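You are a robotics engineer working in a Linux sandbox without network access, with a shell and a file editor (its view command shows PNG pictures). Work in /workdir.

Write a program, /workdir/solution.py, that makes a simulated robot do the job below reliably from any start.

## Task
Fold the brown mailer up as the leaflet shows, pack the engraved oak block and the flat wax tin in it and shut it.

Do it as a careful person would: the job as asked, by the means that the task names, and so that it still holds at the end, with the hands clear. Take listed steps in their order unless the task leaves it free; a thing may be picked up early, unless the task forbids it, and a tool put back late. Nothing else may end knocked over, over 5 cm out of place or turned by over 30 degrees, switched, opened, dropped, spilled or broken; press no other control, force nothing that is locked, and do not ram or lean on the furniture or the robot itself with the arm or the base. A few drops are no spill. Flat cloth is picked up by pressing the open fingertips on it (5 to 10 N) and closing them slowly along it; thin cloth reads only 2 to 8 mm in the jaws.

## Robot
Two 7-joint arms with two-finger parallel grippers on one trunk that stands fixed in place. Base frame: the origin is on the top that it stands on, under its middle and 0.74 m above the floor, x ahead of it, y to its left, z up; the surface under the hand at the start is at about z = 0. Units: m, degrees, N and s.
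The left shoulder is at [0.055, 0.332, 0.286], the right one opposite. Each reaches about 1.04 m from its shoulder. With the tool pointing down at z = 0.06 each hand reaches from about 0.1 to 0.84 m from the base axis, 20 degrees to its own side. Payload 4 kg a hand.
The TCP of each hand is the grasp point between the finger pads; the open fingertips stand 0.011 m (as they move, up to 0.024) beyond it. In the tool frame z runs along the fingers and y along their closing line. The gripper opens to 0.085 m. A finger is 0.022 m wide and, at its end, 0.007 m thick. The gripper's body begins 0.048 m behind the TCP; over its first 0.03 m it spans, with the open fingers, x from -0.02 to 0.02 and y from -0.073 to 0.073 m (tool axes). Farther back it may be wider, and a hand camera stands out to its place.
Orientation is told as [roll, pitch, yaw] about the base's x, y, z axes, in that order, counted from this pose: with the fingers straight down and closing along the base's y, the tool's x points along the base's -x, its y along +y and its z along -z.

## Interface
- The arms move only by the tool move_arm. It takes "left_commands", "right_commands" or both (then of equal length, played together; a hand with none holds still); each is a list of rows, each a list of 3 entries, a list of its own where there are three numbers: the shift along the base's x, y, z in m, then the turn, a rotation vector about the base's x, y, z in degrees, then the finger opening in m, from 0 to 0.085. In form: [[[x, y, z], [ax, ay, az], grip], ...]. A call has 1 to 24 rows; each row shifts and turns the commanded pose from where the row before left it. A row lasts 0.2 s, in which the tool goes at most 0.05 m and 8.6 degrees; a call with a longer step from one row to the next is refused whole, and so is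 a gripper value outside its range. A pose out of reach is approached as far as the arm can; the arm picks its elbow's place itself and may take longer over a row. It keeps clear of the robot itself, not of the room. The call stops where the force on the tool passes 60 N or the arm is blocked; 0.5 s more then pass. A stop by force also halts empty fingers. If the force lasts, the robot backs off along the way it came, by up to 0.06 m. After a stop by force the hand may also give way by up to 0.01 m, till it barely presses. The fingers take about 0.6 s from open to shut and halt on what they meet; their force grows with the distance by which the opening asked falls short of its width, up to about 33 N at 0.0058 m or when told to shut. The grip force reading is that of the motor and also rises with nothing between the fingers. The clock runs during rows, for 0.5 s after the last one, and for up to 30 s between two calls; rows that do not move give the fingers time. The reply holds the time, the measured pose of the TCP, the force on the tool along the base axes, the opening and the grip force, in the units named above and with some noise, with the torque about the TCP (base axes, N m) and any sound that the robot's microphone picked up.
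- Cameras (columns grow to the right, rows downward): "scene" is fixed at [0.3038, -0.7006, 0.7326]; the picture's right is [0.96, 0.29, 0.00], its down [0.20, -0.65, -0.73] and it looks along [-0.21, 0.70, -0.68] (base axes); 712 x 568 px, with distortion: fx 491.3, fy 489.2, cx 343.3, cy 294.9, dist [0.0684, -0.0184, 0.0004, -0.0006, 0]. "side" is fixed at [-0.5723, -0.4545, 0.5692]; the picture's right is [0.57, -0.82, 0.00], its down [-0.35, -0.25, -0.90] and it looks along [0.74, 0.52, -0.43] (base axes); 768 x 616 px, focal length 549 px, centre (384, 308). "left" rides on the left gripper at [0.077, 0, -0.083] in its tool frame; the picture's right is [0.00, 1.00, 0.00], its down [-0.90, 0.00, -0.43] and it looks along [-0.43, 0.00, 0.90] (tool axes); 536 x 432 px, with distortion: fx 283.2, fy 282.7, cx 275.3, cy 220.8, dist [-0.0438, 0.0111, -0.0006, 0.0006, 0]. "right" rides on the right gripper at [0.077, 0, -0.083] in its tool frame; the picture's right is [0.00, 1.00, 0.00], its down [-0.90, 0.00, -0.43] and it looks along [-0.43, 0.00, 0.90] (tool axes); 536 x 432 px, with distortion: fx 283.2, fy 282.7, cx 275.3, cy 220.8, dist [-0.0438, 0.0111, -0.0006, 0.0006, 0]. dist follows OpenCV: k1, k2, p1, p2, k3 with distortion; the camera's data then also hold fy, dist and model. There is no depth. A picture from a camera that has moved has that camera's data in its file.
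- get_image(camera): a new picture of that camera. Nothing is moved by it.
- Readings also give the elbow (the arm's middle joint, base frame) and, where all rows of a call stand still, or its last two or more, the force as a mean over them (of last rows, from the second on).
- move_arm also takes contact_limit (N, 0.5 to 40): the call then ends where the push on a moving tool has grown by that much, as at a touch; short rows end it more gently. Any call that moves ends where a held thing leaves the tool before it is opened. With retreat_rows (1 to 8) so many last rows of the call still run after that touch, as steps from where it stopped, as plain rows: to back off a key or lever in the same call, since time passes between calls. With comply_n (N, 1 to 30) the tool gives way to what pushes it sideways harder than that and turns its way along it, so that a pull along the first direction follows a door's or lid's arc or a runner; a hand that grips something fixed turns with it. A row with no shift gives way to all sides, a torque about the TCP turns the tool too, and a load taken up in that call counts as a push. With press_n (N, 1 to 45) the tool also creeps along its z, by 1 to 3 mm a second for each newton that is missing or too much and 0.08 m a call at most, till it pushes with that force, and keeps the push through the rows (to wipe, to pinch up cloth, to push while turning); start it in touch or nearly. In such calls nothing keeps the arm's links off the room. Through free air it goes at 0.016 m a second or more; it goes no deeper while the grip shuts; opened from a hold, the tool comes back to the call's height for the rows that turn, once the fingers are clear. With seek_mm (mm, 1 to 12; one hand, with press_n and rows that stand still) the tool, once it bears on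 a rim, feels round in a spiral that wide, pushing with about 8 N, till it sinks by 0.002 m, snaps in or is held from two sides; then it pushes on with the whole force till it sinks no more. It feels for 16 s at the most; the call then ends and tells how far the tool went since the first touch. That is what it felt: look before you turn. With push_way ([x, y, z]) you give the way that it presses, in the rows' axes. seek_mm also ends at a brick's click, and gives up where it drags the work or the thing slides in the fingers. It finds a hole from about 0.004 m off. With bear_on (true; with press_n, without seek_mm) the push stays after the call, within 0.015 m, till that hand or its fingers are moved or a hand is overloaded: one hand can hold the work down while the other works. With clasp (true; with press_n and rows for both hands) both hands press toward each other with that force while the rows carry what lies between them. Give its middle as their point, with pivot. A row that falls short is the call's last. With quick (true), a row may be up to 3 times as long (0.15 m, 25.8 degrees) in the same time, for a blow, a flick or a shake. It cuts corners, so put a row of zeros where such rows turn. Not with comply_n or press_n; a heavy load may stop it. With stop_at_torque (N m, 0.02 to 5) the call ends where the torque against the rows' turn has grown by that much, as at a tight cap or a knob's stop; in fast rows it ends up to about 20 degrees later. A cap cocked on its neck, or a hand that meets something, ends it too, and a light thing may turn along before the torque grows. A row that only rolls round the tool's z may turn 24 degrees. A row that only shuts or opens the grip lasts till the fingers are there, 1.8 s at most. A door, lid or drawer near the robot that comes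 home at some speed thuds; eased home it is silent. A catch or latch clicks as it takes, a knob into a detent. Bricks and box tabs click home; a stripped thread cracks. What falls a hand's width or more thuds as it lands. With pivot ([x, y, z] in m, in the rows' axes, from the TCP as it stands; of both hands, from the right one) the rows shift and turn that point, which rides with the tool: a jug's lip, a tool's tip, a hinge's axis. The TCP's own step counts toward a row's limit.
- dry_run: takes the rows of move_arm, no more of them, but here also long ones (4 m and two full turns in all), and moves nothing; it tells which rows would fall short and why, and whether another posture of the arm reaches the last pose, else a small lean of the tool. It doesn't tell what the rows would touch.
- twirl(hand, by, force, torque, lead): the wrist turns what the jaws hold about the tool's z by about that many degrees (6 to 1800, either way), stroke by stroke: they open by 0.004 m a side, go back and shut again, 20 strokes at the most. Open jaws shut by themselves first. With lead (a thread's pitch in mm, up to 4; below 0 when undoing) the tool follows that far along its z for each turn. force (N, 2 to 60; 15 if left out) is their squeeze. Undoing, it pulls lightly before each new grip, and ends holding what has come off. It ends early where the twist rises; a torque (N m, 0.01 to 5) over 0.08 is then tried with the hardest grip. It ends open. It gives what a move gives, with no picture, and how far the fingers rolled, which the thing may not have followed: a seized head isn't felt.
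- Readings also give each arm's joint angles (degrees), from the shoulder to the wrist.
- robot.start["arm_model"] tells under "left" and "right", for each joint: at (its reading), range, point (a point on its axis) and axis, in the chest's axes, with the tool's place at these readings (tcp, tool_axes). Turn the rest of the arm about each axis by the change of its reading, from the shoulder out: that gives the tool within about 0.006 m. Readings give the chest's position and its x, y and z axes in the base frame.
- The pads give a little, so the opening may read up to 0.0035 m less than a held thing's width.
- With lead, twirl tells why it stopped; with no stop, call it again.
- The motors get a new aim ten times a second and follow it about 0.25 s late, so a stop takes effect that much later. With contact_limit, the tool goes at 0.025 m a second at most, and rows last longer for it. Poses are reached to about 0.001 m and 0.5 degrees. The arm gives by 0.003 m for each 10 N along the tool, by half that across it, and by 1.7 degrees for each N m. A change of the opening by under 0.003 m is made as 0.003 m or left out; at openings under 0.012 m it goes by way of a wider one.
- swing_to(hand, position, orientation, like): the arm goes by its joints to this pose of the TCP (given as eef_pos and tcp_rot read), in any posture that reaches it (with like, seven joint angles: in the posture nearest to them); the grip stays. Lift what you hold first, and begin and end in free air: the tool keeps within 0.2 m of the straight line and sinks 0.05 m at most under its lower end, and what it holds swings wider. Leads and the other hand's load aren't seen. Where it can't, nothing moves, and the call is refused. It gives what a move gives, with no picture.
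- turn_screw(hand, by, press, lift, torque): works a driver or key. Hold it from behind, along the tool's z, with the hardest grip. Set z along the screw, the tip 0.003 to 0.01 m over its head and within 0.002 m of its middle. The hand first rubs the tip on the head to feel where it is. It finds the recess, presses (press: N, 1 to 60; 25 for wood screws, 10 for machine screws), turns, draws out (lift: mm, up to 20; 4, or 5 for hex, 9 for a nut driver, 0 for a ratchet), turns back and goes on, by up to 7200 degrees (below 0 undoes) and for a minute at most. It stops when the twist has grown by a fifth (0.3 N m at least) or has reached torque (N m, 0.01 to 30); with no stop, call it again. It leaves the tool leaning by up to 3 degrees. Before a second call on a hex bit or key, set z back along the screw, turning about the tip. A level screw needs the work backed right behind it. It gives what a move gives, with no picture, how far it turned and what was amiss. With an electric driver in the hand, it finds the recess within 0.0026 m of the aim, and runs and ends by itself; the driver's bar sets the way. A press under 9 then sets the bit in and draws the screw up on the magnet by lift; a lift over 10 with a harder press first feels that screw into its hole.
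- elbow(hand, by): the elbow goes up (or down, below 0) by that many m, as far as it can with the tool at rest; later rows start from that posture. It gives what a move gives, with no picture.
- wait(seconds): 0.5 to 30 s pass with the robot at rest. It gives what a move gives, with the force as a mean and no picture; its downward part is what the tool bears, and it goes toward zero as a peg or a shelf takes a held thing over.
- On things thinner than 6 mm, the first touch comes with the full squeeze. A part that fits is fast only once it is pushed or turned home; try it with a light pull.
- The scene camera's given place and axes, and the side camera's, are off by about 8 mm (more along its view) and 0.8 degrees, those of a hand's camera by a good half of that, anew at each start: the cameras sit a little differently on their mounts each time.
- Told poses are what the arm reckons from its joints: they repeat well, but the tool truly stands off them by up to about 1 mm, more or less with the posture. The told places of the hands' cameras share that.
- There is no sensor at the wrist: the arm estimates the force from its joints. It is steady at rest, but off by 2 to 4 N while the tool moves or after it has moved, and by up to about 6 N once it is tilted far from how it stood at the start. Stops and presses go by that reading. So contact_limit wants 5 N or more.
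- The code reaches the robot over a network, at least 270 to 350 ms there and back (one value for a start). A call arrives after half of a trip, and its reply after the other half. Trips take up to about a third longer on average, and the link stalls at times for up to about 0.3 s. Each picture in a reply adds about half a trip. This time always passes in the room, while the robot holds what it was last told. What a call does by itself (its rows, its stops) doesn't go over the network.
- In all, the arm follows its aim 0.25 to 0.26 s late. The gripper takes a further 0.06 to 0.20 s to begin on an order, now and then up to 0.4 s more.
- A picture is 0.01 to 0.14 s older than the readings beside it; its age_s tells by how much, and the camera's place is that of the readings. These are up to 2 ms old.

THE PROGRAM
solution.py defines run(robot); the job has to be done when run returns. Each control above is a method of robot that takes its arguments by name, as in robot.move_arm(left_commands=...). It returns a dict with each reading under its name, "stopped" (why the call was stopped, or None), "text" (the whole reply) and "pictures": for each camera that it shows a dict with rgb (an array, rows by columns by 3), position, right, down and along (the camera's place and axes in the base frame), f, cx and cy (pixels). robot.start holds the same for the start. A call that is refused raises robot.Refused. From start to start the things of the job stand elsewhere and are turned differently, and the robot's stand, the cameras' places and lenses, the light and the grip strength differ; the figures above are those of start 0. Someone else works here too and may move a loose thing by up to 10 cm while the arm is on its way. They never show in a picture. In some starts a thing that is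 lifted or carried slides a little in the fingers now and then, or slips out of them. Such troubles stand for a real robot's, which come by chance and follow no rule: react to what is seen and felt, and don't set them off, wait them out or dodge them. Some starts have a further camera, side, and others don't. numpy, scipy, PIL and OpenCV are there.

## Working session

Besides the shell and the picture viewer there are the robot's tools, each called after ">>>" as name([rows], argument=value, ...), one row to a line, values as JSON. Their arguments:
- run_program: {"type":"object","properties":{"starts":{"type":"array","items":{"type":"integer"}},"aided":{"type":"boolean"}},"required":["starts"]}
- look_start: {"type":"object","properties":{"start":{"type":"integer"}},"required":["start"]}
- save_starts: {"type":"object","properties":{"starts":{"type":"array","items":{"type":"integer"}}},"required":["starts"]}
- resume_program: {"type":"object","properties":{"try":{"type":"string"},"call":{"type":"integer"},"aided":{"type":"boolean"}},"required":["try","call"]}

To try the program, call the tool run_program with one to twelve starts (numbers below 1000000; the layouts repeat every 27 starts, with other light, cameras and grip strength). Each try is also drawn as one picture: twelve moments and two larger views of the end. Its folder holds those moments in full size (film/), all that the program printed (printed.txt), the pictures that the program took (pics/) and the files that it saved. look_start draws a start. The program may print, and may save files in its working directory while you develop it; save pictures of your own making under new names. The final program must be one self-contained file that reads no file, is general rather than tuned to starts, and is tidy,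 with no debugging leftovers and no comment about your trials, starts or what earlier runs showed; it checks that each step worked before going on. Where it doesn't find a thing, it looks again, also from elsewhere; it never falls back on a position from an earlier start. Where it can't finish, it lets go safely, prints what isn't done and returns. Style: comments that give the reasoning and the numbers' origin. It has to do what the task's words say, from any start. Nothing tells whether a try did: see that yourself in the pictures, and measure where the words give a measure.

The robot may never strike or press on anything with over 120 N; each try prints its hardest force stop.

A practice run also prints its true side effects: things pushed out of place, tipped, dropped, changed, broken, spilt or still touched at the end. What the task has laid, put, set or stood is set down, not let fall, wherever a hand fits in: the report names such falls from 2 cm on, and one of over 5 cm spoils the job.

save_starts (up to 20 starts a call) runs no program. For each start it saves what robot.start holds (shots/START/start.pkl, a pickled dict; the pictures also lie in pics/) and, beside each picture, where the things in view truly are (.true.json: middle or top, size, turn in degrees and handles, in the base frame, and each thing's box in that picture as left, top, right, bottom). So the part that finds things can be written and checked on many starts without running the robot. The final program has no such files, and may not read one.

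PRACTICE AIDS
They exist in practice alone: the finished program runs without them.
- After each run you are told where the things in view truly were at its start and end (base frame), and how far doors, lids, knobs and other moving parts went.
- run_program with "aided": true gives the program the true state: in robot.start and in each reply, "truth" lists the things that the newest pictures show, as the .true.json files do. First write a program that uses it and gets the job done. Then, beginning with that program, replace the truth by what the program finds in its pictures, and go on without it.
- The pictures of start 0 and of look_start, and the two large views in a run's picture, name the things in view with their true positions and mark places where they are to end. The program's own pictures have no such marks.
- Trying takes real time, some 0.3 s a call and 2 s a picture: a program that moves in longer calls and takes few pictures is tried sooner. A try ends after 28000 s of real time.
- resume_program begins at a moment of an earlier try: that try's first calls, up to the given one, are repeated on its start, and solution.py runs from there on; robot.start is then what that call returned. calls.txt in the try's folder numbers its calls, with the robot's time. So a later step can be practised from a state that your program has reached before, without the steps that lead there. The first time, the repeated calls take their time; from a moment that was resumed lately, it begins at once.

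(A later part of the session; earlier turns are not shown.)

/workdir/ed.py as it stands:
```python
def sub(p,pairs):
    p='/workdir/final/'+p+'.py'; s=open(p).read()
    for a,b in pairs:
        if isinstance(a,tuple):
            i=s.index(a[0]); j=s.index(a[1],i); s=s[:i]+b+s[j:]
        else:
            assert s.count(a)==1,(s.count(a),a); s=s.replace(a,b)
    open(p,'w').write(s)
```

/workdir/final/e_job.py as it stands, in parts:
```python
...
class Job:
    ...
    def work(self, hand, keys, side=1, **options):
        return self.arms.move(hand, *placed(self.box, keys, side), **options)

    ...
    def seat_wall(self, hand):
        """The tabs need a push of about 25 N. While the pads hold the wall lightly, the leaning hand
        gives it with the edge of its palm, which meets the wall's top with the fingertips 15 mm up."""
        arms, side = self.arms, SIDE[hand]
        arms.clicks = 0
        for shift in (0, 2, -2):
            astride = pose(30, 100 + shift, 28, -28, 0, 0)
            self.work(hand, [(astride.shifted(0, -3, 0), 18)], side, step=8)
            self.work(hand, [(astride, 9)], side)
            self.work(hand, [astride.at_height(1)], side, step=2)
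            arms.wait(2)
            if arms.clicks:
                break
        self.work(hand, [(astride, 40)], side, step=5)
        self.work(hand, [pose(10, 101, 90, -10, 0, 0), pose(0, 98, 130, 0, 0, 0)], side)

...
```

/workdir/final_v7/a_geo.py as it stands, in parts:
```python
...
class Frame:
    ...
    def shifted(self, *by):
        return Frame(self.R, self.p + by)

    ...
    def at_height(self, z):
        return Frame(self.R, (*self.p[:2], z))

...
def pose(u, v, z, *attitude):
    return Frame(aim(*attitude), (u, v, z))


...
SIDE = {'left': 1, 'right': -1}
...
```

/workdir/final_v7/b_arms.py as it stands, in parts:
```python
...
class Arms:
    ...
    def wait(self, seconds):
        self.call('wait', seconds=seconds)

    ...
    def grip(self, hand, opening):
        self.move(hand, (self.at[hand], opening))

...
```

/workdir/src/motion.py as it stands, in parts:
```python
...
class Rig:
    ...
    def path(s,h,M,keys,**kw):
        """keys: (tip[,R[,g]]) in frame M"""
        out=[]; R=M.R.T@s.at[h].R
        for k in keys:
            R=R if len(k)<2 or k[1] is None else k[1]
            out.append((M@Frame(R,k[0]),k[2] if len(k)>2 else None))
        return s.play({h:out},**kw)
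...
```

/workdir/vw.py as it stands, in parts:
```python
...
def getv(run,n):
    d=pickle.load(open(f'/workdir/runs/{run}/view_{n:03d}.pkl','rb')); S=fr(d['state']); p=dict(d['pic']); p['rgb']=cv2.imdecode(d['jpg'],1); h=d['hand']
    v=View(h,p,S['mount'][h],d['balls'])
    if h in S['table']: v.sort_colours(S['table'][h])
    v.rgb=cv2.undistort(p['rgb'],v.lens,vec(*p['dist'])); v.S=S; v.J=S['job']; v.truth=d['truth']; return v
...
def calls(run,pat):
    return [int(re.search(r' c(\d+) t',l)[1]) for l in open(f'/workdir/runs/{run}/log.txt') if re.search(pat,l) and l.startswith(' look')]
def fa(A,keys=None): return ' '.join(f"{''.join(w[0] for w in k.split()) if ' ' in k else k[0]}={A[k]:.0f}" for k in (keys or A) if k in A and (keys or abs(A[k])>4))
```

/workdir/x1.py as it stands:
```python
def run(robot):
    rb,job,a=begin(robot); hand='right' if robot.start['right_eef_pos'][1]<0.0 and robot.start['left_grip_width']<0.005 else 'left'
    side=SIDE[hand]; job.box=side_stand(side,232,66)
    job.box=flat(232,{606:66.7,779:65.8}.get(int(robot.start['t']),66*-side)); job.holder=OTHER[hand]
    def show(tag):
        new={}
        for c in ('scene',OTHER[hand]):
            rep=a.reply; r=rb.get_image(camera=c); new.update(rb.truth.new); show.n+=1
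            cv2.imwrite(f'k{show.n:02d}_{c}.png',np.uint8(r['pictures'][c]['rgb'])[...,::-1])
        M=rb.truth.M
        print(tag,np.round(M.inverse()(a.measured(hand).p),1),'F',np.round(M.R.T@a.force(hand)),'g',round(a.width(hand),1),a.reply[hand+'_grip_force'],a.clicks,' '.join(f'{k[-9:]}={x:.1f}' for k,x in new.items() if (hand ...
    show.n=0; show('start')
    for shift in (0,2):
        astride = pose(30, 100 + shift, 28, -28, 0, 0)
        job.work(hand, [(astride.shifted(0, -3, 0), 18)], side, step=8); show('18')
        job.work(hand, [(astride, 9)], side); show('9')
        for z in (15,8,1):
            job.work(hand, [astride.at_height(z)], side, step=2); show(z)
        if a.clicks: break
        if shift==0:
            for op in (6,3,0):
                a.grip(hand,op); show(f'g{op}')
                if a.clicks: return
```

>>> resume_program(try="086_start20", call=267, aided=true)

```text
start 20: the program ran to its end; ended at 821 s after 42 calls; force stops 0; side effects: sample mailer front is still touched; sample mailer right side is still touched; sample mailer right roll is still touched; sample mailer right inner is still touched; picture: runs/088_start20/film.png
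truly, at the start (base frame, m): brown mailer middle [0.11, 0.161, 0.002], turned -91.0 degrees; engraved oak block middle [0.249, 0.489, 0.01], turned -36.0 degrees; brown mailer inside top [0.114, 0.161, 0.003], turned -91.0 degrees; flat wax tin middle [0.119, -0.151, 0.01], turned -69.0 degrees; brown mailer right lid wing middle [0.297, 0.041, 0.002], turned to 0.0 degrees (shut 90.0, open 0.0); brown mailer tuck flap middle [0.388, 0.156, 0.002], turned to -0.0 degrees (shut 90.0, open 0.0); brown mailer lid middle [0.299, 0.158, 0.002], turned to -0.0 degrees (shut 90.0, open 0.0); brown mailer right back ear middle [0.201, 0.032, 0.002], turned to 0.0 degrees (shut 90.0, open 0.0); brown mailer back wall middle [0.205, 0.159, 0.002], turned to -0.0 degrees (shut 90.0, open 0.0); brown mailer left lid wing middle [0.301, 0.275, 0.002], turned to 0.0 degrees (shut 90.0, open 0.0); brown mailer right outer wall middle [0.107, 0.024, 0.002], turned to 0.0 degrees (shut 90.0, open 0.0); brown mailer right wall top middle [0.107, -0.013, 0.002], turned to 0.0 degrees (shut 90.0, open 0.0); mailer leaflet middle [0.405, -0.27, 0.133], turned -97.0 degrees; brown mailer left back ear middle [0.206, 0.287, 0.002], turned to 0.0 degrees (shut 90.0, open 0.0); brown mailer right inner wall middle [0.106, -0.049, 0.002], turned to 0.0 degrees (shut 90.0, open 0.0); brown mailer left outer wall middle [0.113, 0.298, 0.002], turned to 0.0 degrees (shut 90.0, open 0.0)
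truly, at the end (base frame, m): brown mailer middle [0.233, 0.064, 0.002], turned -90.0 degrees; engraved oak block middle [0.249, 0.489, 0.01], turned -36.0 degrees; brown mailer inside top [0.237, 0.064, 0.003], turned -90.0 degrees; flat wax tin middle [0.106, 0.597, 0.01], turned -69.0 degrees; brown mailer right outer wall middle [0.234, -0.04, 0.035], turned to 89.9 degrees (shut 90.0, open 0.0); brown mailer right inner wall middle [0.234, -0.033, 0.038], turned to 109.5 degrees (shut 90.0, open 0.0); brown mailer right back ear middle [0.27, -0.036, 0.036], turned to 89.6 degrees (shut 90.0, open 0.0); brown mailer right wall top middle [0.234, -0.036, 0.07], turned to 69.4 degrees (shut 90.0, open 0.0); brown mailer front wall middle [0.172, 0.064, 0.035], turned to 89.5 degrees (shut 90.0, open 0.0); brown mailer right front ear middle [0.199, -0.036, 0.034], turned to 89.6 degrees (shut 90.0, open 0.0); brown mailer left front ear middle [0.199, 0.167, 0.034], turned to 83.6 degrees (shut 90.0, open 0.0); brown mailer back wall middle [0.298, 0.064, 0.035], turned to 84.9 degrees (shut 90.0, open 0.0); brown mailer left back ear middle [0.27, 0.166, 0.036], turned to 85.7 degrees (shut 90.0, open 0.0); brown mailer left outer wall middle [0.233, 0.201, 0.002], turned to 0.4 degrees (shut 90.0, open 0.0); brown mailer right lid wing middle [0.344, -0.053, 0.111], turned to 0.1 degrees (shut 90.0, open 0.0); brown mailer lid middle [0.343, 0.064, 0.111], turned to -39.8 degrees (shut 90.0, open 0.0)
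truly, parts that move: brown mailer right lid wing turns from 90 (shut) to 0 (open) degrees: 0 at the start, 0 to 0.1 on the way, 0.1 at the end; brown mailer tuck flap turns from 90 (shut) to 0 (open) degrees: -0 at the start, -0.7 to 6.5 on the way, -0.6 at the end; brown mailer lid turns from 90 (shut) to 0 (open) degrees: -0 at the start, -87.7 to 106.7 on the way, -39.8 at the end; brown mailer right back ear turns from 90 (shut) to 0 (open) degrees: 0 at the start, -77.5 to 145.7 on the way, 89.6 at the end; brown mailer back wall turns from 90 (shut) to 0 (open) degrees: -0 at the start, -0.6 to 162 on the way, 84.9 at the end; brown mailer left lid wing turns from 90 (shut) to 0 (open) degrees: 0 at the start, -1.4 to 0.5 on the way, 0.3 at the end; brown mailer right outer wall turns from 90 (shut) to 0 (open) degrees: 0 at the start, -0.3 to 90.4 on the way, 89.9 at the end; brown mailer right wall top turns from 90 (shut) to 0 (open) degrees: 0 at the start, 0 to 94.7 on the way, 69.4 at the end
start [  0.3 -92.   16.3] F [-0.  4. -4.] g 26.1 3.9 0 ght inner=68.0 ght outer=89.2 right top=94.6 front ear=89.5  back ear=89.5 front=89.9 back=85.3
18 [ 25.4 -96.2  28.8] F [2. 0. 0.] g 18.0 2.1 0 ght inner=90.7 ght outer=89.1 right top=78.7  back ear=89.4 front=89.4 front ear=89.5 back=84.9
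9 [ 25.5 -99.4  28.8] F [-1.  3. -0.] g 10.8 3.2 0 ght inner=108.5 ght outer=89.8 right top=69.5  back ear=89.6 front=89.4 front ear=89.6 back=84.9
15 [ 26.6 -99.8  16. ] F [2. 0. 2.] g 10.8 3.8 0 ght inner=109.0 ght outer=89.9  back ear=89.6 right top=69.4 front=89.4 front ear=89.6 back=84.9
8 [ 26.1 -99.5  12.7] F [-2. -0. 17.] g 10.8 3.8 0 ght outer=89.9 ght inner=109.0  back ear=89.6 right top=69.5 front=89.5 front ear=89.6 back=84.9
1 [ 25.2 -99.7  11.7] F [-4. -2. 34.] g 10.8 3.5 0 ght outer=89.9 ght inner=108.9  back ear=89.6 right top=69.6 front=89.5 front ear=89.6 back=84.9
g6 [ 25.1 -99.7  11.5] F [-1. -2. 34.] g 11.1 10.8 0 ght outer=89.9 ght inner=109.0  back ear=89.6 right top=69.6 front=89.5 front ear=89.6 back=84.9
g3 [ 25.1 -99.8  11.4] F [ 2. -2. 34.] g 10.8 17.6 0 ght outer=89.9 ght inner=109.2  back ear=89.6 right top=69.5 front=89.6 front ear=89.6 back=84.9
g0 [ 25.5 -99.7  11.4] F [ 1. -1. 39.] g 10.8 17.4 0 ght outer=89.9 ght inner=109.4  back ear=89.6 right top=69.4 front=89.6 front ear=89.6 back=84.9
18 [ 27.  -99.   27.3] F [ 3.  1. -2.] g 17.7 0.2 0 ght inner=109.6 ght outer=89.9  back ear=89.6 right top=69.3 front=89.4 front ear=89.6 back=84.9
9 [ 28.5 -99.6  27.3] F [ 0.  4. -2.] g 10.5 1.8 0 ght inner=109.7 ght outer=89.9  back ear=89.6 right top=69.2 front=89.4 front ear=89.6 back=84.9
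15 [ 28.8 -99.7  15.3] F [2. 3. 1.] g 10.5 2.4 0 ght inner=109.7 ght outer=89.9  back ear=89.6 right top=69.2 front=89.5 front ear=89.6 back=84.9
8 [ 28.6 -99.6  12.5] F [ 2.  1. 15.] g 10.5 2.2 0 ght outer=89.9 ght inner=109.6  back ear=89.6 right top=69.3 front=89.5 front ear=89.6 back=84.9
1 [ 27.7 -99.6  11.4] F [ 0. -2. 34.] g 10.5 2.2 0 ght outer=89.9 ght inner=109.5  back ear=89.6 right top=69.4 front=89.5 front ear=89.6 back=84.9
```

```bash
cd /workdir; python3 - <<'E'
s=open('x1.py').read()
i=s.index("    for shift in (0,2):")
open('x1.py','w').write(s[:i]+'''    astride = pose(30, 100, 28, -28, 0, 0)
    job.work(hand, [(astride.shifted(0, -3, 0), 18)], side, step=8); show('18')
    job.work(hand, [(astride, 9)], side); show('9')
    job.work(hand, [astride.at_height(17)], side, step=2); show(17)
    a.grip(hand,0); show('g0')
    for z in (12,8,4,0,-3):
        job.work(hand, [astride.at_height(z)], side, step=2); show(z)
        if a.clicks: break
''')
E
python3 exp.py x1.py
```

```text
(no output)
```

>>> resume_program(try="086_start20", call=267, aided=true)

```text
start 20: the program ran to its end; ended at 799 s after 21 calls; force stops 0; side effects: sample mailer front is still touched; sample mailer right side is still touched; sample mailer right inner is still touched; picture: runs/089_start20/film.png
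truly, at the start (base frame, m): brown mailer middle [0.11, 0.161, 0.002], turned -91.0 degrees; engraved oak block middle [0.249, 0.489, 0.01], turned -36.0 degrees; brown mailer inside top [0.114, 0.161, 0.003], turned -91.0 degrees; flat wax tin middle [0.119, -0.151, 0.01], turned -69.0 degrees; brown mailer right lid wing middle [0.297, 0.041, 0.002], turned to 0.0 degrees (shut 90.0, open 0.0); brown mailer tuck flap middle [0.388, 0.156, 0.002], turned to -0.0 degrees (shut 90.0, open 0.0); brown mailer lid middle [0.299, 0.158, 0.002], turned to -0.0 degrees (shut 90.0, open 0.0); brown mailer right back ear middle [0.201, 0.032, 0.002], turned to 0.0 degrees (shut 90.0, open 0.0); brown mailer back wall middle [0.205, 0.159, 0.002], turned to -0.0 degrees (shut 90.0, open 0.0); brown mailer left lid wing middle [0.301, 0.275, 0.002], turned to 0.0 degrees (shut 90.0, open 0.0); brown mailer right outer wall middle [0.107, 0.024, 0.002], turned to 0.0 degrees (shut 90.0, open 0.0); brown mailer right wall top middle [0.107, -0.013, 0.002], turned to 0.0 degrees (shut 90.0, open 0.0); mailer leaflet middle [0.405, -0.27, 0.133], turned -97.0 degrees; brown mailer left back ear middle [0.206, 0.287, 0.002], turned to 0.0 degrees (shut 90.0, open 0.0); brown mailer right inner wall middle [0.106, -0.049, 0.002], turned to 0.0 degrees (shut 90.0, open 0.0); brown mailer left outer wall middle [0.113, 0.298, 0.002], turned to 0.0 degrees (shut 90.0, open 0.0)
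truly, at the end (base frame, m): brown mailer middle [0.234, 0.065, 0.002], turned -89.0 degrees; engraved oak block middle [0.249, 0.489, 0.01], turned -36.0 degrees; brown mailer inside top [0.238, 0.065, 0.003], turned -89.0 degrees; flat wax tin middle [0.106, 0.597, 0.01], turned -69.0 degrees; brown mailer right inner wall middle [0.235, -0.032, 0.037], turned to 99.7 degrees (shut 90.0, open 0.0); brown mailer right outer wall middle [0.235, -0.038, 0.035], turned to 90.0 degrees (shut 90.0, open 0.0); brown mailer right back ear middle [0.27, -0.035, 0.035], turned to 89.6 degrees (shut 90.0, open 0.0); brown mailer right wall top middle [0.235, -0.035, 0.069], turned to 80.7 degrees (shut 90.0, open 0.0); brown mailer front wall middle [0.172, 0.064, 0.035], turned to 89.4 degrees (shut 90.0, open 0.0); brown mailer left front ear middle [0.198, 0.168, 0.034], turned to 83.6 degrees (shut 90.0, open 0.0); brown mailer back wall middle [0.297, 0.066, 0.035], turned to 86.9 degrees (shut 90.0, open 0.0); brown mailer left back ear middle [0.268, 0.167, 0.035], turned to 85.7 degrees (shut 90.0, open 0.0); brown mailer left outer wall middle [0.232, 0.202, 0.002], turned to 0.4 degrees (shut 90.0, open 0.0); brown mailer right lid wing middle [0.341, -0.051, 0.113], turned to 0.1 degrees (shut 90.0, open 0.0); brown mailer left wall top middle [0.232, 0.239, 0.002], turned to 0.0 degrees (shut 90.0, open 0.0); brown mailer lid middle [0.34, 0.066, 0.113], turned to -39.8 degrees (shut 90.0, open 0.0)
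truly, parts that move: brown mailer right lid wing turns from 90 (shut) to 0 (open) degrees: 0 at the start, 0 to 0.1 on the way, 0.1 at the end; brown mailer tuck flap turns from 90 (shut) to 0 (open) degrees: -0 at the start, -0 to -0 on the way, -0 at the end; brown mailer lid turns from 90 (shut) to 0 (open) degrees: -0 at the start, -39.8 to -0 on the way, -39.8 at the end; brown mailer right back ear turns from 90 (shut) to 0 (open) degrees: 0 at the start, 0 to 89.6 on the way, 89.6 at the end; brown mailer back wall turns from 90 (shut) to 0 (open) degrees: -0 at the start, -0 to 86.9 on the way, 86.9 at the end; brown mailer left lid wing turns from 90 (shut) to 0 (open) degrees: 0 at the start, 0 to 0 on the way, 0 at the end; brown mailer right outer wall turns from 90 (shut) to 0 (open) degrees: 0 at the start, 0 to 90 on the way, 90 at the end; brown mailer right wall top turns from 90 (shut) to 0 (open) degrees: 0 at the start, 0 to 94.7 on the way, 80.7 at the end
start [  0.3 -92.   16.3] F [-0.  4. -4.] g 26.1 3.9 0 ght inner=68.0 ght outer=89.2 right top=94.6  back ear=89.5 front=89.9 back=85.3
18 [ 25.6 -96.2  28.8] F [1. 1. 1.] g 18.0 2.1 0 ght inner=91.5 ght outer=89.2 right top=78.2  back ear=89.4 front=89.3 back=85.0
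9 [ 25.2 -99.3  29. ] F [ 1.  4. -0.] g 11.7 7.1 0 ght inner=107.6 ght outer=89.8 right top=69.6  back ear=89.6 front=89.3 back=85.0
17 [ 26.6 -99.5  20. ] F [ 0. -1.  7.] g 11.7 7.3 0 ght inner=103.2 ght outer=89.8  back ear=89.6 right top=77.0 front=89.4 back=85.0
g0 [  26.4 -100.2   17.1] F [ 1. -1. -1.] g 9.6 22.9 0 ght inner=103.5 ght outer=89.9  back ear=89.6 right top=76.8 front=89.4 back=85.0
12 [  26.2 -100.2   17. ] F [ 0. -3. 13.] g 9.6 22.8 0 ght inner=102.9 ght outer=90.0  back ear=89.6 right top=77.3 front=89.4 back=85.0
8 [  26.4 -100.3   16.4] F [ 0. -4. 23.] g 9.6 22.2 2 ght inner=99.7 ght outer=90.0  back ear=89.6 right top=80.7 front=89.4 back=86.8
```

```bash
cd /workdir; python3 - <<'E'
s=open('x1.py').read()
i=s.index("    astride = pose(30, 100, 28")
open('x1.py','w').write(s[:i]+'''    for shift in (0,2):
        astride = pose(30, 100 + shift, 21, -28, 0, 0)
        job.work(hand, [(astride.shifted(0, -3, 0), 18)], side, step=8); show('18')
        job.work(hand, [(astride, 0)], side); show('0')
        job.work(hand, [astride.at_height(13)], side, step=2); show(13)
        a.grip(hand,9); show('g9')
        job.work(hand, [astride.at_height(1)], side, step=2); show(1)
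        a.wait(2)
        if a.clicks: break
    job.work(hand, [(astride.at_height(28), 40)], side, step=5); show('off')
''')
E
python3 exp.py x1.py
```

```text
(no output)
```

>>> resume_program(try="086_start20", call=267, aided=true)

```text
start 20: the program ran to its end; ended at 804 s after 21 calls; force stops 0; side effects: sample mailer front is still touched; picture: runs/090_start20/film.png
truly, at the start (base frame, m): brown mailer middle [0.11, 0.161, 0.002], turned -91.0 degrees; engraved oak block middle [0.249, 0.489, 0.01], turned -36.0 degrees; brown mailer inside top [0.114, 0.161, 0.003], turned -91.0 degrees; flat wax tin middle [0.119, -0.151, 0.01], turned -69.0 degrees; brown mailer right lid wing middle [0.297, 0.041, 0.002], turned to 0.0 degrees (shut 90.0, open 0.0); brown mailer tuck flap middle [0.388, 0.156, 0.002], turned to -0.0 degrees (shut 90.0, open 0.0); brown mailer lid middle [0.299, 0.158, 0.002], turned to -0.0 degrees (shut 90.0, open 0.0); brown mailer right back ear middle [0.201, 0.032, 0.002], turned to 0.0 degrees (shut 90.0, open 0.0); brown mailer back wall middle [0.205, 0.159, 0.002], turned to -0.0 degrees (shut 90.0, open 0.0); brown mailer left lid wing middle [0.301, 0.275, 0.002], turned to 0.0 degrees (shut 90.0, open 0.0); brown mailer right outer wall middle [0.107, 0.024, 0.002], turned to 0.0 degrees (shut 90.0, open 0.0); brown mailer right wall top middle [0.107, -0.013, 0.002], turned to 0.0 degrees (shut 90.0, open 0.0); mailer leaflet middle [0.405, -0.27, 0.133], turned -97.0 degrees; brown mailer left back ear middle [0.206, 0.287, 0.002], turned to 0.0 degrees (shut 90.0, open 0.0); brown mailer right inner wall middle [0.106, -0.049, 0.002], turned to 0.0 degrees (shut 90.0, open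 0.0); brown mailer left outer wall middle [0.113, 0.298, 0.002], turned to 0.0 degrees (shut 90.0, open 0.0)
truly, at the end (base frame, m): brown mailer middle [0.231, 0.065, 0.002], turned -90.0 degrees; engraved oak block middle [0.249, 0.489, 0.01], turned -36.0 degrees; brown mailer inside top [0.235, 0.065, 0.003], turned -90.0 degrees; flat wax tin middle [0.106, 0.597, 0.01], turned -69.0 degrees; brown mailer right back ear middle [0.267, -0.035, 0.035], turned to 89.5 degrees (shut 90.0, open 0.0); brown mailer right inner wall middle [0.232, -0.031, 0.036], turned to 89.3 degrees (shut 90.0, open 0.0); brown mailer right outer wall middle [0.232, -0.038, 0.035], turned to 89.6 degrees (shut 90.0, open 0.0); brown mailer right wall top middle [0.232, -0.035, 0.069], turned to 90.1 degrees (shut 90.0, open 0.0); brown mailer front wall middle [0.17, 0.065, 0.035], turned to 89.9 degrees (shut 90.0, open 0.0); brown mailer left front ear middle [0.197, 0.168, 0.034], turned to 83.6 degrees (shut 90.0, open 0.0); brown mailer right lid wing middle [0.335, -0.051, 0.114], turned to 0.1 degrees (shut 90.0, open 0.0); brown mailer back wall middle [0.294, 0.066, 0.035], turned to 88.2 degrees (shut 90.0, open 0.0); brown mailer left back ear middle [0.266, 0.167, 0.035], turned to 85.7 degrees (shut 90.0, open 0.0); brown mailer left outer wall middle [0.231, 0.202, 0.002], turned to 0.2 degrees (shut 90.0, open 0.0); brown mailer lid middle [0.335, 0.066, 0.113], turned to -39.7 degrees (shut 90.0, open 0.0); brown mailer left wall top middle [0.231, 0.239, 0.002], turned to -0.0 degrees (shut 90.0, open 0.0)
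truly, parts that move: brown mailer right lid wing turns from 90 (shut) to 0 (open) degrees: 0 at the start, 0 to 0.1 on the way, 0.1 at the end; brown mailer tuck flap turns from 90 (shut) to 0 (open) degrees: -0 at the start, -0 to -0 on the way, -0 at the end; brown mailer lid turns from 90 (shut) to 0 (open) degrees: -0 at the start, -39.8 to -0 on the way, -39.7 at the end; brown mailer right back ear turns from 90 (shut) to 0 (open) degrees: 0 at the start, 0 to 89.6 on the way, 89.5 at the end; brown mailer back wall turns from 90 (shut) to 0 (open) degrees: -0 at the start, -0 to 88.2 on the way, 88.2 at the end; brown mailer left lid wing turns from 90 (shut) to 0 (open) degrees: 0 at the start, 0 to 0 on the way, 0 at the end; brown mailer right outer wall turns from 90 (shut) to 0 (open) degrees: 0 at the start, 0 to 90 on the way, 89.6 at the end; brown mailer right wall top turns from 90 (shut) to 0 (open) degrees: 0 at the start, 0 to 94.7 on the way, 90.1 at the end
start [  0.3 -92.   16.3] F [-0.  4. -4.] g 26.1 3.9 0 ght inner=68.0 ght outer=89.2 right top=94.6  back ear=89.5 front=89.9 back=85.3
18 [ 20.9 -96.1  23.2] F [-4.  3.  3.] g 19.2 3.7 0 ght inner=90.8 ght outer=89.1 right top=78.7  back ear=89.4 front=89.2 back=84.8
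0 [  21.1 -100.5   23.4] F [-2. -0.  2.] g 9.6 22.8 0 ght inner=109.7 ght outer=90.0 right top=70.4  back ear=89.6 front=89.4 back=84.8
13 [  21.3 -100.5   22. ] F [-1. -1. 24.] g 9.9 22.7 2 ght inner=99.0 ght outer=90.0  back ear=89.6 right top=81.4 front=89.4 back=86.9
g9 [ 27.6 -99.8  21.8] F [ 4. -2. -2.] g 9.9 1.9 2 ght inner=98.5 ght outer=90.0  back ear=89.6 right top=81.4 front=90.0 back=87.9
1 [  26.3 -100.    10.2] F [-2. -3. 26.] g 9.9 2.0 2 ght inner=89.2 ght outer=89.9  back ear=89.6 right top=91.2 front=89.9 back=88.2
off [  30.7 -100.3   28.5] F [ 2. -1. -2.] g 39.6 0.2 2  back ear=89.5 ght inner=89.3 ght outer=89.6 right top=90.1 front=89.9 back=88.2
```

>>> resume_program(try="086_start22", call=214, aided=true)

```text
start 22: the program ran to its end; ended at 630 s after 21 calls; force stops 0; side effects: sample mailer front is still touched; picture: runs/091_start22/film.png
truly, at the start (base frame, m): brown mailer middle [0.141, 0.12, 0.002], turned 96.0 degrees; engraved oak block middle [0.015, -0.143, 0.01], turned 27.0 degrees; brown mailer inside top [0.137, 0.12, 0.003], turned 96.0 degrees; flat wax tin middle [0.287, 0.48, 0.01], turned 11.0 degrees; brown mailer left front ear middle [0.248, 0.003, 0.002], turned to -0.0 degrees (shut 90.0, open 0.0); brown mailer front wall middle [0.235, 0.13, 0.002], turned to 0.0 degrees (shut 90.0, open 0.0); brown mailer left outer wall middle [0.156, -0.016, 0.002], turned to 0.0 degrees (shut 90.0, open 0.0); brown mailer left wall top middle [0.159, -0.053, 0.002], turned to 0.0 degrees (shut 90.0, open 0.0); brown mailer left inner wall middle [0.163, -0.089, 0.002], turned to 0.0 degrees (shut 90.0, open 0.0); brown mailer right front ear middle [0.221, 0.257, 0.002], turned to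 -0.0 degrees (shut 90.0, open 0.0); brown mailer left back ear middle [0.061, -0.016, 0.002], turned to 0.0 degrees (shut 90.0, open 0.0); brown mailer right outer wall middle [0.127, 0.256, 0.002], turned to 0.0 degrees (shut 90.0, open 0.0); brown mailer back wall middle [0.047, 0.11, 0.002], turned to -0.0 degrees (shut 90.0, open 0.0); brown mailer right inner wall middle [0.119, 0.329, 0.002], turned to 0.0 degrees (shut 90.0, open 0.0); brown mailer right wall top middle [0.123, 0.293, 0.002], turned to 0.0 degrees (shut 90.0, open 0.0)
truly, at the end (base frame, m): brown mailer middle [0.233, 0.067, 0.002], turned -90.0 degrees; engraved oak block middle [0.16, 0.569, 0.01], turned 45.0 degrees; brown mailer inside top [0.237, 0.067, 0.003], turned -90.0 degrees; flat wax tin middle [0.287, 0.48, 0.01], turned 11.0 degrees; brown mailer right inner wall middle [0.233, -0.03, 0.036], turned to 89.2 degrees (shut 90.0, open 0.0); brown mailer right outer wall middle [0.233, -0.037, 0.035], turned to 89.6 degrees (shut 90.0, open 0.0); brown mailer right back ear middle [0.269, -0.033, 0.035], turned to 89.5 degrees (shut 90.0, open 0.0); brown mailer right wall top middle [0.234, -0.034, 0.069], turned to 90.1 degrees (shut 90.0, open 0.0); brown mailer front wall middle [0.171, 0.067, 0.035], turned to 89.6 degrees (shut 90.0, open 0.0); brown mailer left front ear middle [0.199, 0.17, 0.034], turned to 82.8 degrees (shut 90.0, open 0.0); brown mailer right lid wing middle [0.338, -0.05, 0.114], turned to 0.1 degrees (shut 90.0, open 0.0); brown mailer back wall middle [0.296, 0.067, 0.035], turned to 88.0 degrees (shut 90.0, open 0.0); brown mailer left outer wall middle [0.233, 0.204, 0.002], turned to 0.3 degrees (shut 90.0, open 0.0); brown mailer left back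 ear middle [0.268, 0.171, 0.035], turned to 80.9 degrees (shut 90.0, open 0.0); brown mailer left wall top middle [0.233, 0.241, 0.002], turned to -0.0 degrees (shut 90.0, open 0.0); brown mailer lid middle [0.337, 0.067, 0.113], turned to -39.9 degrees (shut 90.0, open 0.0)
truly, parts that move: brown mailer left front ear turns from 90 (shut) to 0 (open) degrees: -0 at the start, -0 to 82.9 on the way, 82.8 at the end; brown mailer front wall turns from 90 (shut) to 0 (open) degrees: 0 at the start, 0 to 89.6 on the way, 89.6 at the end; brown mailer left outer wall turns from 90 (shut) to 0 (open) degrees: 0 at the start, 0 to 0.3 on the way, 0.3 at the end; brown mailer left wall top turns from 90 (shut) to 0 (open) degrees: 0 at the start, 0 to 0 on the way, -0 at the end; brown mailer left inner wall turns from 90 (shut) to 0 (open) degrees: 0 at the start, 0 to 0 on the way, 0 at the end; brown mailer right front ear turns from 90 (shut) to 0 (open) degrees: -0 at the start, -0 to -0 on the way, -0 at the end; brown mailer left back ear turns from 90 (shut) to 0 (open) degrees: 0 at the start, 0 to 80.9 on the way, 80.9 at the end; brown mailer right outer wall turns from 90 (shut) to 0 (open) degrees: 0 at the start, 0 to 90 on the way, 89.6 at the end
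start [ 29.  -95.7  29.4] F [2. 3. 1.] g 18.9 0.1 0 ght inner=88.3 ght outer=89.1  back ear=89.4 right top=79.9 front=89.5 back=83.7
18 [ 28.8 -95.2  22.7] F [3. 1. 8.] g 19.5 3.0 0 ght inner=89.3 ght outer=89.1  back ear=89.4 right top=79.7 front=89.5 back=83.7
0 [  28.9 -100.    22.3] F [3. 1. 8.] g 9.3 18.3 0 ght inner=109.3 ght outer=90.0  back ear=89.6 right top=70.8 front=89.6 back=83.7
13 [  29.1 -100.    21.2] F [ 0. -2. 28.] g 9.6 18.9 2 ght inner=100.4 ght outer=90.0  back ear=89.6 right top=80.0 front=89.6 back=86.8
g9 [ 28.5 -99.8  21.2] F [2. 2. 3.] g 9.9 2.0 2 ght inner=100.2 ght outer=89.7  back ear=89.6 right top=79.6 front=89.6 back=87.8
1 [  27.3 -100.1    9.8] F [ 0. -3. 30.] g 9.6 1.7 2 ght inner=89.4 ght outer=90.0  back ear=89.6 right top=91.0 front=89.6 back=88.0
off [  28.7 -100.7   27.8] F [2. 0. 1.] g 39.9 0.1 2 ght inner=89.2 ght outer=89.6  back ear=89.5 right top=90.1 front=89.6 back=88.0
```

```bash
cd /workdir; cat > /tmp/p3.py <<'E'
import sys; sys.path.insert(0,'/workdir')
from ed import sub
sub('e_job',[(('''        """The tabs need a push of about 25 N.''','''        self.work(hand, [pose(10, 101, 90, -10, 0, 0)'''),
'''        """A firm pinch brings the tabs over their slots, and 8 mm of the arm's give make the 25 N that
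        click them in. Then the pads relax, and the leaning hand drives the wall home with the edge of
        its palm, which meets the wall's top with the fingertips 15 mm up."""
        arms, side = self.arms, SIDE[hand]
        arms.clicks = 0
        for shift in (0, 2, -2):
            astride = pose(30, 100 + shift, 21, -28, 0, 0)
            self.work(hand, [(astride.shifted(0, -3, 0), 18)], side, step=8)
            self.work(hand, [(astride, 0)], side)
            self.work(hand, [astride.at_height(13)], side, step=2)
            arms.grip(hand, 9)
            self.work(hand, [astride.at_height(1)], side, step=2)
            arms.wait(2)
            if arms.clicks:
                break
        self.work(hand, [(astride.at_height(28), 40)], side, step=5)
''')])
E
python3 /tmp/p3.py; sed -n '/== 3/,/== 4/p' runs/086_start26/log.txt; sed -n '/== 3/,/== 4/p' runs/085_start9/log.txt; for r in runs/085_* runs/086_*; do echo $r $(sed -n '/== 3/,/== 4/p' $r/log.txt | grep -A2 lift_lid | grep look | head -1| cut -c1-150); done
```

```text
== 3 raise the back wall call 143 t 438.8
 >pinch c143 right [-61.4  25.    5. ] 90
 look rl 0s  c147 t449 (187.4,124.5,17.6) front=79 | err(-4.1,-2.7,-0.4) true front=75
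 >carry c150 (150.0,130.0,27.0)
 >lift_lid c151
 look l 0s  c154 t475 (149.8,130.4,27.0) front=90 | err(-0.5,-2.6,0.0) true front=90
   call 156 move_arm: stopped in row 4 (left hand): the force on the tool changed by as much as was asked; the commanded pose now li []
!! trouble at call 165 
 look  0s [front=78|front=90] [lid=18|lid=14] c172 t529 (147.2,131.3,26.8) front=78 lid=18 | err(-4.1,-1.0,-0.2) true lid=14 tuck=12
 >pinch c172 right [-61.4  25.    5. ] 90
 look rl 0s  c176 t539 (146.9,130.6,26.8) front=79 lid=18 | err(-4.3,-1.6,-0.2) true front=75
 >carry c179 (150.0,130.0,27.0)
 look l 2s [back=72 lid=0 tuck=0|back=71 lid=1 tuck=12] c210 t644 (222.0,-48.5,-0.0) front=91 back=72 lid=0 | err(-0.2,-3.3,-0.0) true back=71 lid=1 front=90
== 4 crease the back wall call 210 t 643.6
== 3 raise the back wall call 85 t 255.6
 >pinch c85 right [-61.4  25.    5. ] 90
 look rl 0s  c89 t266 (180.1,135.9,16.0) front=77 | err(-1.5,-2.8,0.0) true front=75
 >carry c92 (150.0,130.0,27.0)
 >lift_lid c93
 look l 0s  c96 t292 (150.3,129.4,27.0) front=90 | err(-0.6,-3.8,0.0) true front=90
   call 98 move_arm: stopped in row 4 (left hand): the force on the tool changed by as much as was asked; the commanded pose now li []
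!! trouble at call 107 
 look  0s [front=78|front=90] [lid=18|lid=14] c114 t346 (148.6,130.1,26.7) front=78 lid=18 | err(-3.0,-2.6,-0.3) true lid=14 tuck=12
 >pinch c114 right [-61.4  25.    5. ] 90
 look rl 0s  c118 t357 (148.1,130.3,26.6) front=78 lid=17 | err(-3.0,-2.1,-0.4) true front=75
 >carry c121 (150.0,130.0,27.0)
 look l 1s [back=76 lid=2 tuck=0|back=75 lid=2 tuck=12] c152 t463 (222.0,-49.8,0.0) front=90 back=76 lid=2 | err(0.6,-3.2,0.0) true back=75 lid=2 front=90
== 4 crease the back wall call 152 t 462.8
runs/085_start13 look l 0s c77 t225 (152.0,126.1,27.0) front=90 | err(0.0,-2.2,-0.0) true front=90
runs/085_start14 look l 0s c112 t324 (149.8,130.5,27.0) front=90 | err(1.1,-1.2,0.0) true front=90
runs/085_start16 look l 0s c79 t243 (150.0,130.0,27.0) front=90 | err(0.3,0.5,0.0) true front=90
runs/085_start17 look l 0s c91 t261 (149.6,130.7,27.0) front=90 | err(-0.5,1.5,0.0) true front=90
runs/085_start3 look l 0s c94 t275 (150.5,129.0,27.0) front=90 | err(-0.5,-1.5,-0.0) true front=89
runs/085_start9 look l 0s c96 t292 (150.3,129.4,27.0) front=90 | err(-0.6,-3.8,0.0) true front=90
runs/086_start15 look l 0s c78 t229 (150.9,128.2,27.0) front=90 | err(0.3,-1.5,-0.0) true front=90
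runs/086_start18 look l 0s c93 t290 (148.8,132.3,27.0) front=90 | err(-0.0,0.4,0.0) true front=90
runs/086_start19 look l 0s c127 t375 (149.9,130.3,27.0) front=90 | err(-0.9,0.8,0.0) true front=90
runs/086_start20 look l 0s c115 t361 (149.0,131.9,27.0) front=90 | err(0.4,1.2,0.0) true front=90
runs/086_start22 look l 0s c77 t228 (149.0,132.0,27.0) front=90 | err(-0.2,2.4,-0.0) true front=90
runs/086_start23 look l 0s c78 t227 (150.8,128.5,27.0) front=90 | err(-0.0,-1.7,0.0) true front=90
runs/086_start24 look l 0s c144 t433 (150.1,129.9,27.0) front=90 | err(0.8,-0.7,0.0) true front=90
runs/086_start25 look l 0s c94 t295 (150.1,129.8,27.0) front=90 | err(-0.3,-0.7,0.0) true front=90
runs/086_start26 look l 0s c154 t475 (149.8,130.4,27.0) front=90 | err(-0.5,-2.6,0.0) true front=90
```

```bash
cd /workdir; for r in 086_start19 086_start24; do sed -n '/== 1 /,/== 2/p' runs/$r/log.txt | cut -c1-170; cat runs/$r/printed.txt; done; grep -l "not in the fingers" runs/*/printed.txt; grep -h -i "thud" runs/0[6-9]*/log.txt | cut -c1-200| head; ls runs/086_start19 | grep -v view_
```

```text
== 1 move the block and the tin out of the way call 17 t 58.4
 >park c17 block
  item block c22 (180.0,424.3,92.6) | true [181. 427.  10.] 92.0
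   call 28 move_arm: stopped in row 9 (left hand): the force on the tool changed by as much as was asked; the commanded pose now li []
 >park c33 tin
  item tin c38 (133.9,-216.6,-0.0) | true [ 140. -210.   10.] -27.0
   call 42 move_arm: stopped in row 18 (right hand): the held thing left the tool; the commanded pose is now the measured one []
!! trouble at call 43 
 look  0s  c50 t144 (198.1,125.8,25.0)  | err(-2.2,0.6,-0.0) true 
  item tin c67 (243.8,-355.5,2.7) | true [ 244. -355.   10.] -139.0
 >park c67 tin
  item tin c72 (236.0,-359.5,-1.3) | true [ 244. -355.   10.] -139.0
   call 78 move_arm: stopped in row 9 (right hand): the force on the tool changed by as much as was asked; the commanded pose now l []
== 2 raise the front wall call 84 t 249.3
Trying to move the block and the tin out of the way: the tin is not in the fingers.
DONE
== 1 move the block and the tin out of the way call 17 t 58.6
 >park c17 block
  item block c22 (175.9,401.0,143.3) | true [175. 400.  10.] -37.0
 >park c35 tin
  item tin c40 (221.9,-133.0,0.2) | true [ 221. -133.   10.] -162.0
!! trouble at call 43 
 look  0s  c50 t142 (177.3,86.9,-12.7)  | err(1.4,-0.2,0.3) true 
  item tin c67 (245.7,-208.3,-0.8) | true [ 244. -208.   10.] -162.0
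 >park c67 tin
  item tin c72 (239.4,-208.0,0.2) | true [ 244. -208.   10.] -162.0
   call 78 move_arm: stopped in row 9 (right hand): the force on the tool changed by as much as was asked; the commanded pose now l []
== 2 raise the front wall call 84 t 249.9
Trying to move the block and the tin out of the way: the tin is not in the fingers.
DONE
runs/069_start13/printed.txt
runs/074_start5/printed.txt
runs/075_start1/printed.txt
runs/076_start10/printed.txt
runs/076_start5/printed.txt
runs/077_start12/printed.txt
runs/086_start19/printed.txt
runs/086_start24/printed.txt
runs/086_start26/printed.txt
calls.txt
film
film.png
log.txt
pics
printed.txt
solution.py
state_0.pkl
state_1.pkl
state_10.pkl
state_11.pkl
state_12.pkl
state_13.pkl
state_14.pkl
state_15.pkl
state_16.pkl
state_2.pkl
state_3.pkl
state_4.pkl
state_5.pkl
state_6.pkl
state_7.pkl
state_8.pkl
state_9.pkl
```

```bash
cd /workdir; for r in 069_start13 074_start5 075_start1 076_start10 076_start5 077_start12; do echo "--- $r"; grep -n "not in the fingers" runs/$r/printed.txt; grep -B5 -A4 "trouble" runs/$r/log.txt | grep -B3 -A6 "item" | cut -c1-150 | head -24; done
```

```text
--- 069_start13
1:Trying to pack the tin: the tin is not in the fingers.
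== 9 pack the tin call 0 t 771.3
  item tin c4 (310.4,506.2,0.9) | true [314. 508.  10.] 35.0
!! trouble at call 7 
 look  2s c13 t807 (220.2,20.7,-0.3) lid=-41 | err(-2.3,-3.2,-0.3) true ri=63 rt=38 rbe=83 lid=-40 ro=40 rfe=86 lt=93 lbe=90 lo=90 li=86 lfe=90
  item tin c30 (288.3,522.3,0.6) | true [290. 525.  10.] 33.0
  item tin c35 (288.7,520.8,0.9) | true [290. 525.  10.] 33.0
 look r 1s c41 t901 (216.8,-6.3,0.7) lid=-38 | err(-5.7,-30.3,0.7) true ri=63 rt=38 rbe=83 lid=-40 ro=40 rfe=86 lt=93 lbe=90 lo=90 li=86 lfe=90 front=
   call 43 move_arm: stopped in row 15 (left hand): the force on the tool changed by as much as was asked; the commanded pose now l []
   call 47 move_arm: stopped in row 8 (left hand): the force on the tool changed by as much as was asked; the commanded pose now li []
!! trouble at call 49 
 look  1s c55 t934 (220.2,21.0,-0.2) lid=-41 | err(-2.3,-2.9,-0.2) true ri=63 rt=38 rbe=83 lid=-40 ro=40 rfe=86 lt=93 lbe=90 lo=90 li=86 lfe=90 front=
  item tin c59 (289.4,521.9,-0.2) | true [290. 524.  10.] 33.0
 look r 1s c65 t966 (216.6,-5.1,0.6) lid=-39 | err(-5.9,-29.1,0.6) true ri=63 rt=38 rbe=83 lid=-40 ro=40 rfe=86 lt=93 lbe=90 lo=90 li=86 lfe=90 front=
   call 67 move_arm: stopped in row 16 (left hand): the force on the tool changed by as much as was asked; the commanded pose now l []
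   call 71 move_arm: stopped in row 8 (left hand): the force on the tool changed by as much as was asked; the commanded pose now li []
!! trouble at call 73 
end call 73 t 991.2
--- 074_start5
1:Trying to raise the front wall: the tin is not in the fingers.
 >park c17 block
  item block c22 (209.7,-434.8,121.2) | true [ 209. -435.   10.] -59.0
   call 28 move_arm: stopped in row 9 (right hand): the force on the tool changed by as much as was asked; the commanded pose now l []
 >park c33 tin
  item tin c38 (84.2,156.2,1.5) | true [ 84. 156.  10.] 90.0
!! trouble at call 41 
   call 42 move_arm: stopped in row 3 (right hand): the held thing left the tool; the commanded pose is now the measured one []
 look  0s  c49 t136 (173.9,-80.9,178.4)  | err(-0.5,0.7,0.4) true 
  item tin c66 (91.6,180.1,1.9) | true [ 91. 180.  10.] 95.0
 >park c66 tin
--- 075_start1
1:Trying to raise the front wall: the tin is not in the fingers.
 >park c17 block
  item block c22 (353.1,368.2,113.0) | true [353. 367.  10.] -67.0
   call 28 move_arm: stopped in row 9 (left hand): the force on the tool changed by as much as was asked; the commanded pose now li []
 >park c33 tin
  item tin c38 (256.3,-181.9,-0.1) | true [ 255. -182.   10.] -105.0
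!! trouble at call 41 
 look  0s  c48 t135 (135.5,45.3,3.0)  | err(-1.2,-0.6,-0.0) true 
  item tin c65 (245.1,-267.5,0.2) | true [ 245. -268.   10.] -100.0
 >park c65 tin
  item tin c70 (240.4,-269.9,-0.2) | true [ 245. -268.   10.] -100.0
--- 076_start10
2:Trying to raise the front wall: the block is not in the fingers.
3:Trying to raise the front wall: the tin is not in the fingers.
 found c17 t57 (202.3,-93.4,153.2)  | err(2.3,0.5,0.2) true 
== 1 raise the front wall call 17 t 56.9
 >park c17 block
  item block c22 (192.8,-448.9,170.4) | true [ 194. -449.   10.] -10.0
   call 24 move_arm: stopped in row 2 (right hand): the force on the tool changed by as much as was asked; the commanded pose now l []
!! trouble at call 24 
 look  0s  c29 t96 (201.8,-93.6,153.2)  | err(2.6,0.9,0.2) true 
 >park c29 block
  item block c33 (175.3,-392.7,167.7) | true [ 177. -393.   10.] -13.0
  item block c38 (175.9,-392.9,167.4) | true [ 177. -393.   10.] -13.0
   call 42 move_arm: stopped in row 16 (right hand): the held thing left the tool; the commanded pose is now the measured one []
!! trouble at call 43 
 look  0s  c49 t148 (202.0,-93.3,153.2)  | err(2.7,0.5,0.2) true 
  item block c66 (198.7,-479.0,136.4) | true [ 199. -478.   10.] -44.0
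 >park c66 block
  item block c71 (197.7,-477.3,136.3) | true [ 199. -478.   10.] -44.0
   call 77 move_arm: stopped in row 9 (right hand): the force on the tool changed by as much as was asked; the commanded pose now l []
 >park c82 tin
  item tin c87 (150.7,205.0,1.2) | true [151. 205.  10.] -43.0
   call 91 move_arm: stopped in row 8 (right hand): the held thing left the tool; the commanded pose is now the measured one []
!! trouble at call 93 
 look  0s  c100 t301 (201.7,-93.6,153.2)  | err(2.7,0.9,0.2) true 
  item tin c117 (236.8,166.0,1.9) | true [240. 164.  10.] -41.0
 >park c117 tin
--- 076_start5
1:Trying to raise the front wall: the block is not in the fingers.
  item tin c17 (84.3,156.1,1.3) | true [ 84. 156.  10.] 90.0
 found c17 t59 (174.6,-81.0,178.4)  | err(-1.2,0.5,0.4) true 
== 1 raise the front wall call 17 t 58.7
 >park c17 block
  item block c22 (209.6,-434.9,121.3) | true [ 209. -435.   10.] -59.0
!! trouble at call 25 
 look  0s  c31 t96 (173.9,-81.3,178.4)  | err(-0.5,1.0,0.4) true 
  item block c48 (112.4,-450.5,125.5) | true [ 111. -450.   10.] -54.0
 >park c48 block
  item block c53 (111.3,-449.2,125.7) | true [ 111. -450.   10.] -54.0
--- 077_start12
1:Trying to pack the tin: the tin is not in the fingers.
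 look r 0s  c312 t842 (223.4,19.0,0.0) lid=-40 | err(1.6,-0.0,0.0) true lbe=90 lo=90 lt=81 li=99
   call 314 move_arm: stopped in row 23 (left hand): the force on the tool changed by as much as was asked; the commanded pose now l []
== 10 pack the tin call 319 t 868.2
  item tin c323 (271.2,-469.7,0.8) | true [ 270. -468.   10.] -31.0
   call 327 move_arm: stopped in row 12 (right hand): the held thing left the tool; the commanded pose is now the measured one []
!! trouble at call 329 
 look  0s [lid=-42|lid=-42] c335 t920 (227.6,18.6,-0.2) lid=-42 | err(1.6,-0.3,-0.2) true lfe=90
  item tin c352 (262.2,-314.5,0.7) | true [ 261. -312.   10.] 5.0
  item tin c357 (263.9,-312.2,1.1) | true [ 261. -312.   10.] 5.0
 look r 0s  c363 t1011 (229.1,21.4,-0.5) lid=-42 | err(3.3,2.4,-0.5) true 
```

```bash
cd /workdir; cat > /tmp/v4.py <<'E'
import sys; sys.path.insert(0,'/workdir')
from vw import *
ims=[]
for run in ('086_start26','086_start22','085_start9'):
    L=open(f'/workdir/runs/{run}/log.txt').read(); L=L[L.index('== 11'):]
    ns=[int(x) for x in re.findall(r'look.*? c(\d+) t',L)]
    n=ns[0]
    v=getv(run,n); print(run,n,v.hand); im=v.rgb[...,::-1].copy(); ims.append(im)
    w=v.warmth; g=v.greenness
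    ims.append(cv2.applyColorMap(np.uint8(np.clip((w-np.median(w[v.masks['brown']]))*600+128,0,255)),cv2.COLORMAP_JET))
    ims.append(cv2.applyColorMap(np.uint8(np.clip((g-np.median(g[v.masks['brown']]))*1500+128,0,255)),cv2.COLORMAP_JET))
cv2.imwrite('/workdir/v/inbox.png',np.vstack([np.hstack(ims[i:i+3]) for i in (0,3,6)]))
E
python3 /tmp/v4.py
```

```text
086_start26 415 left
086_start22 356 left
085_start9 357 left
```

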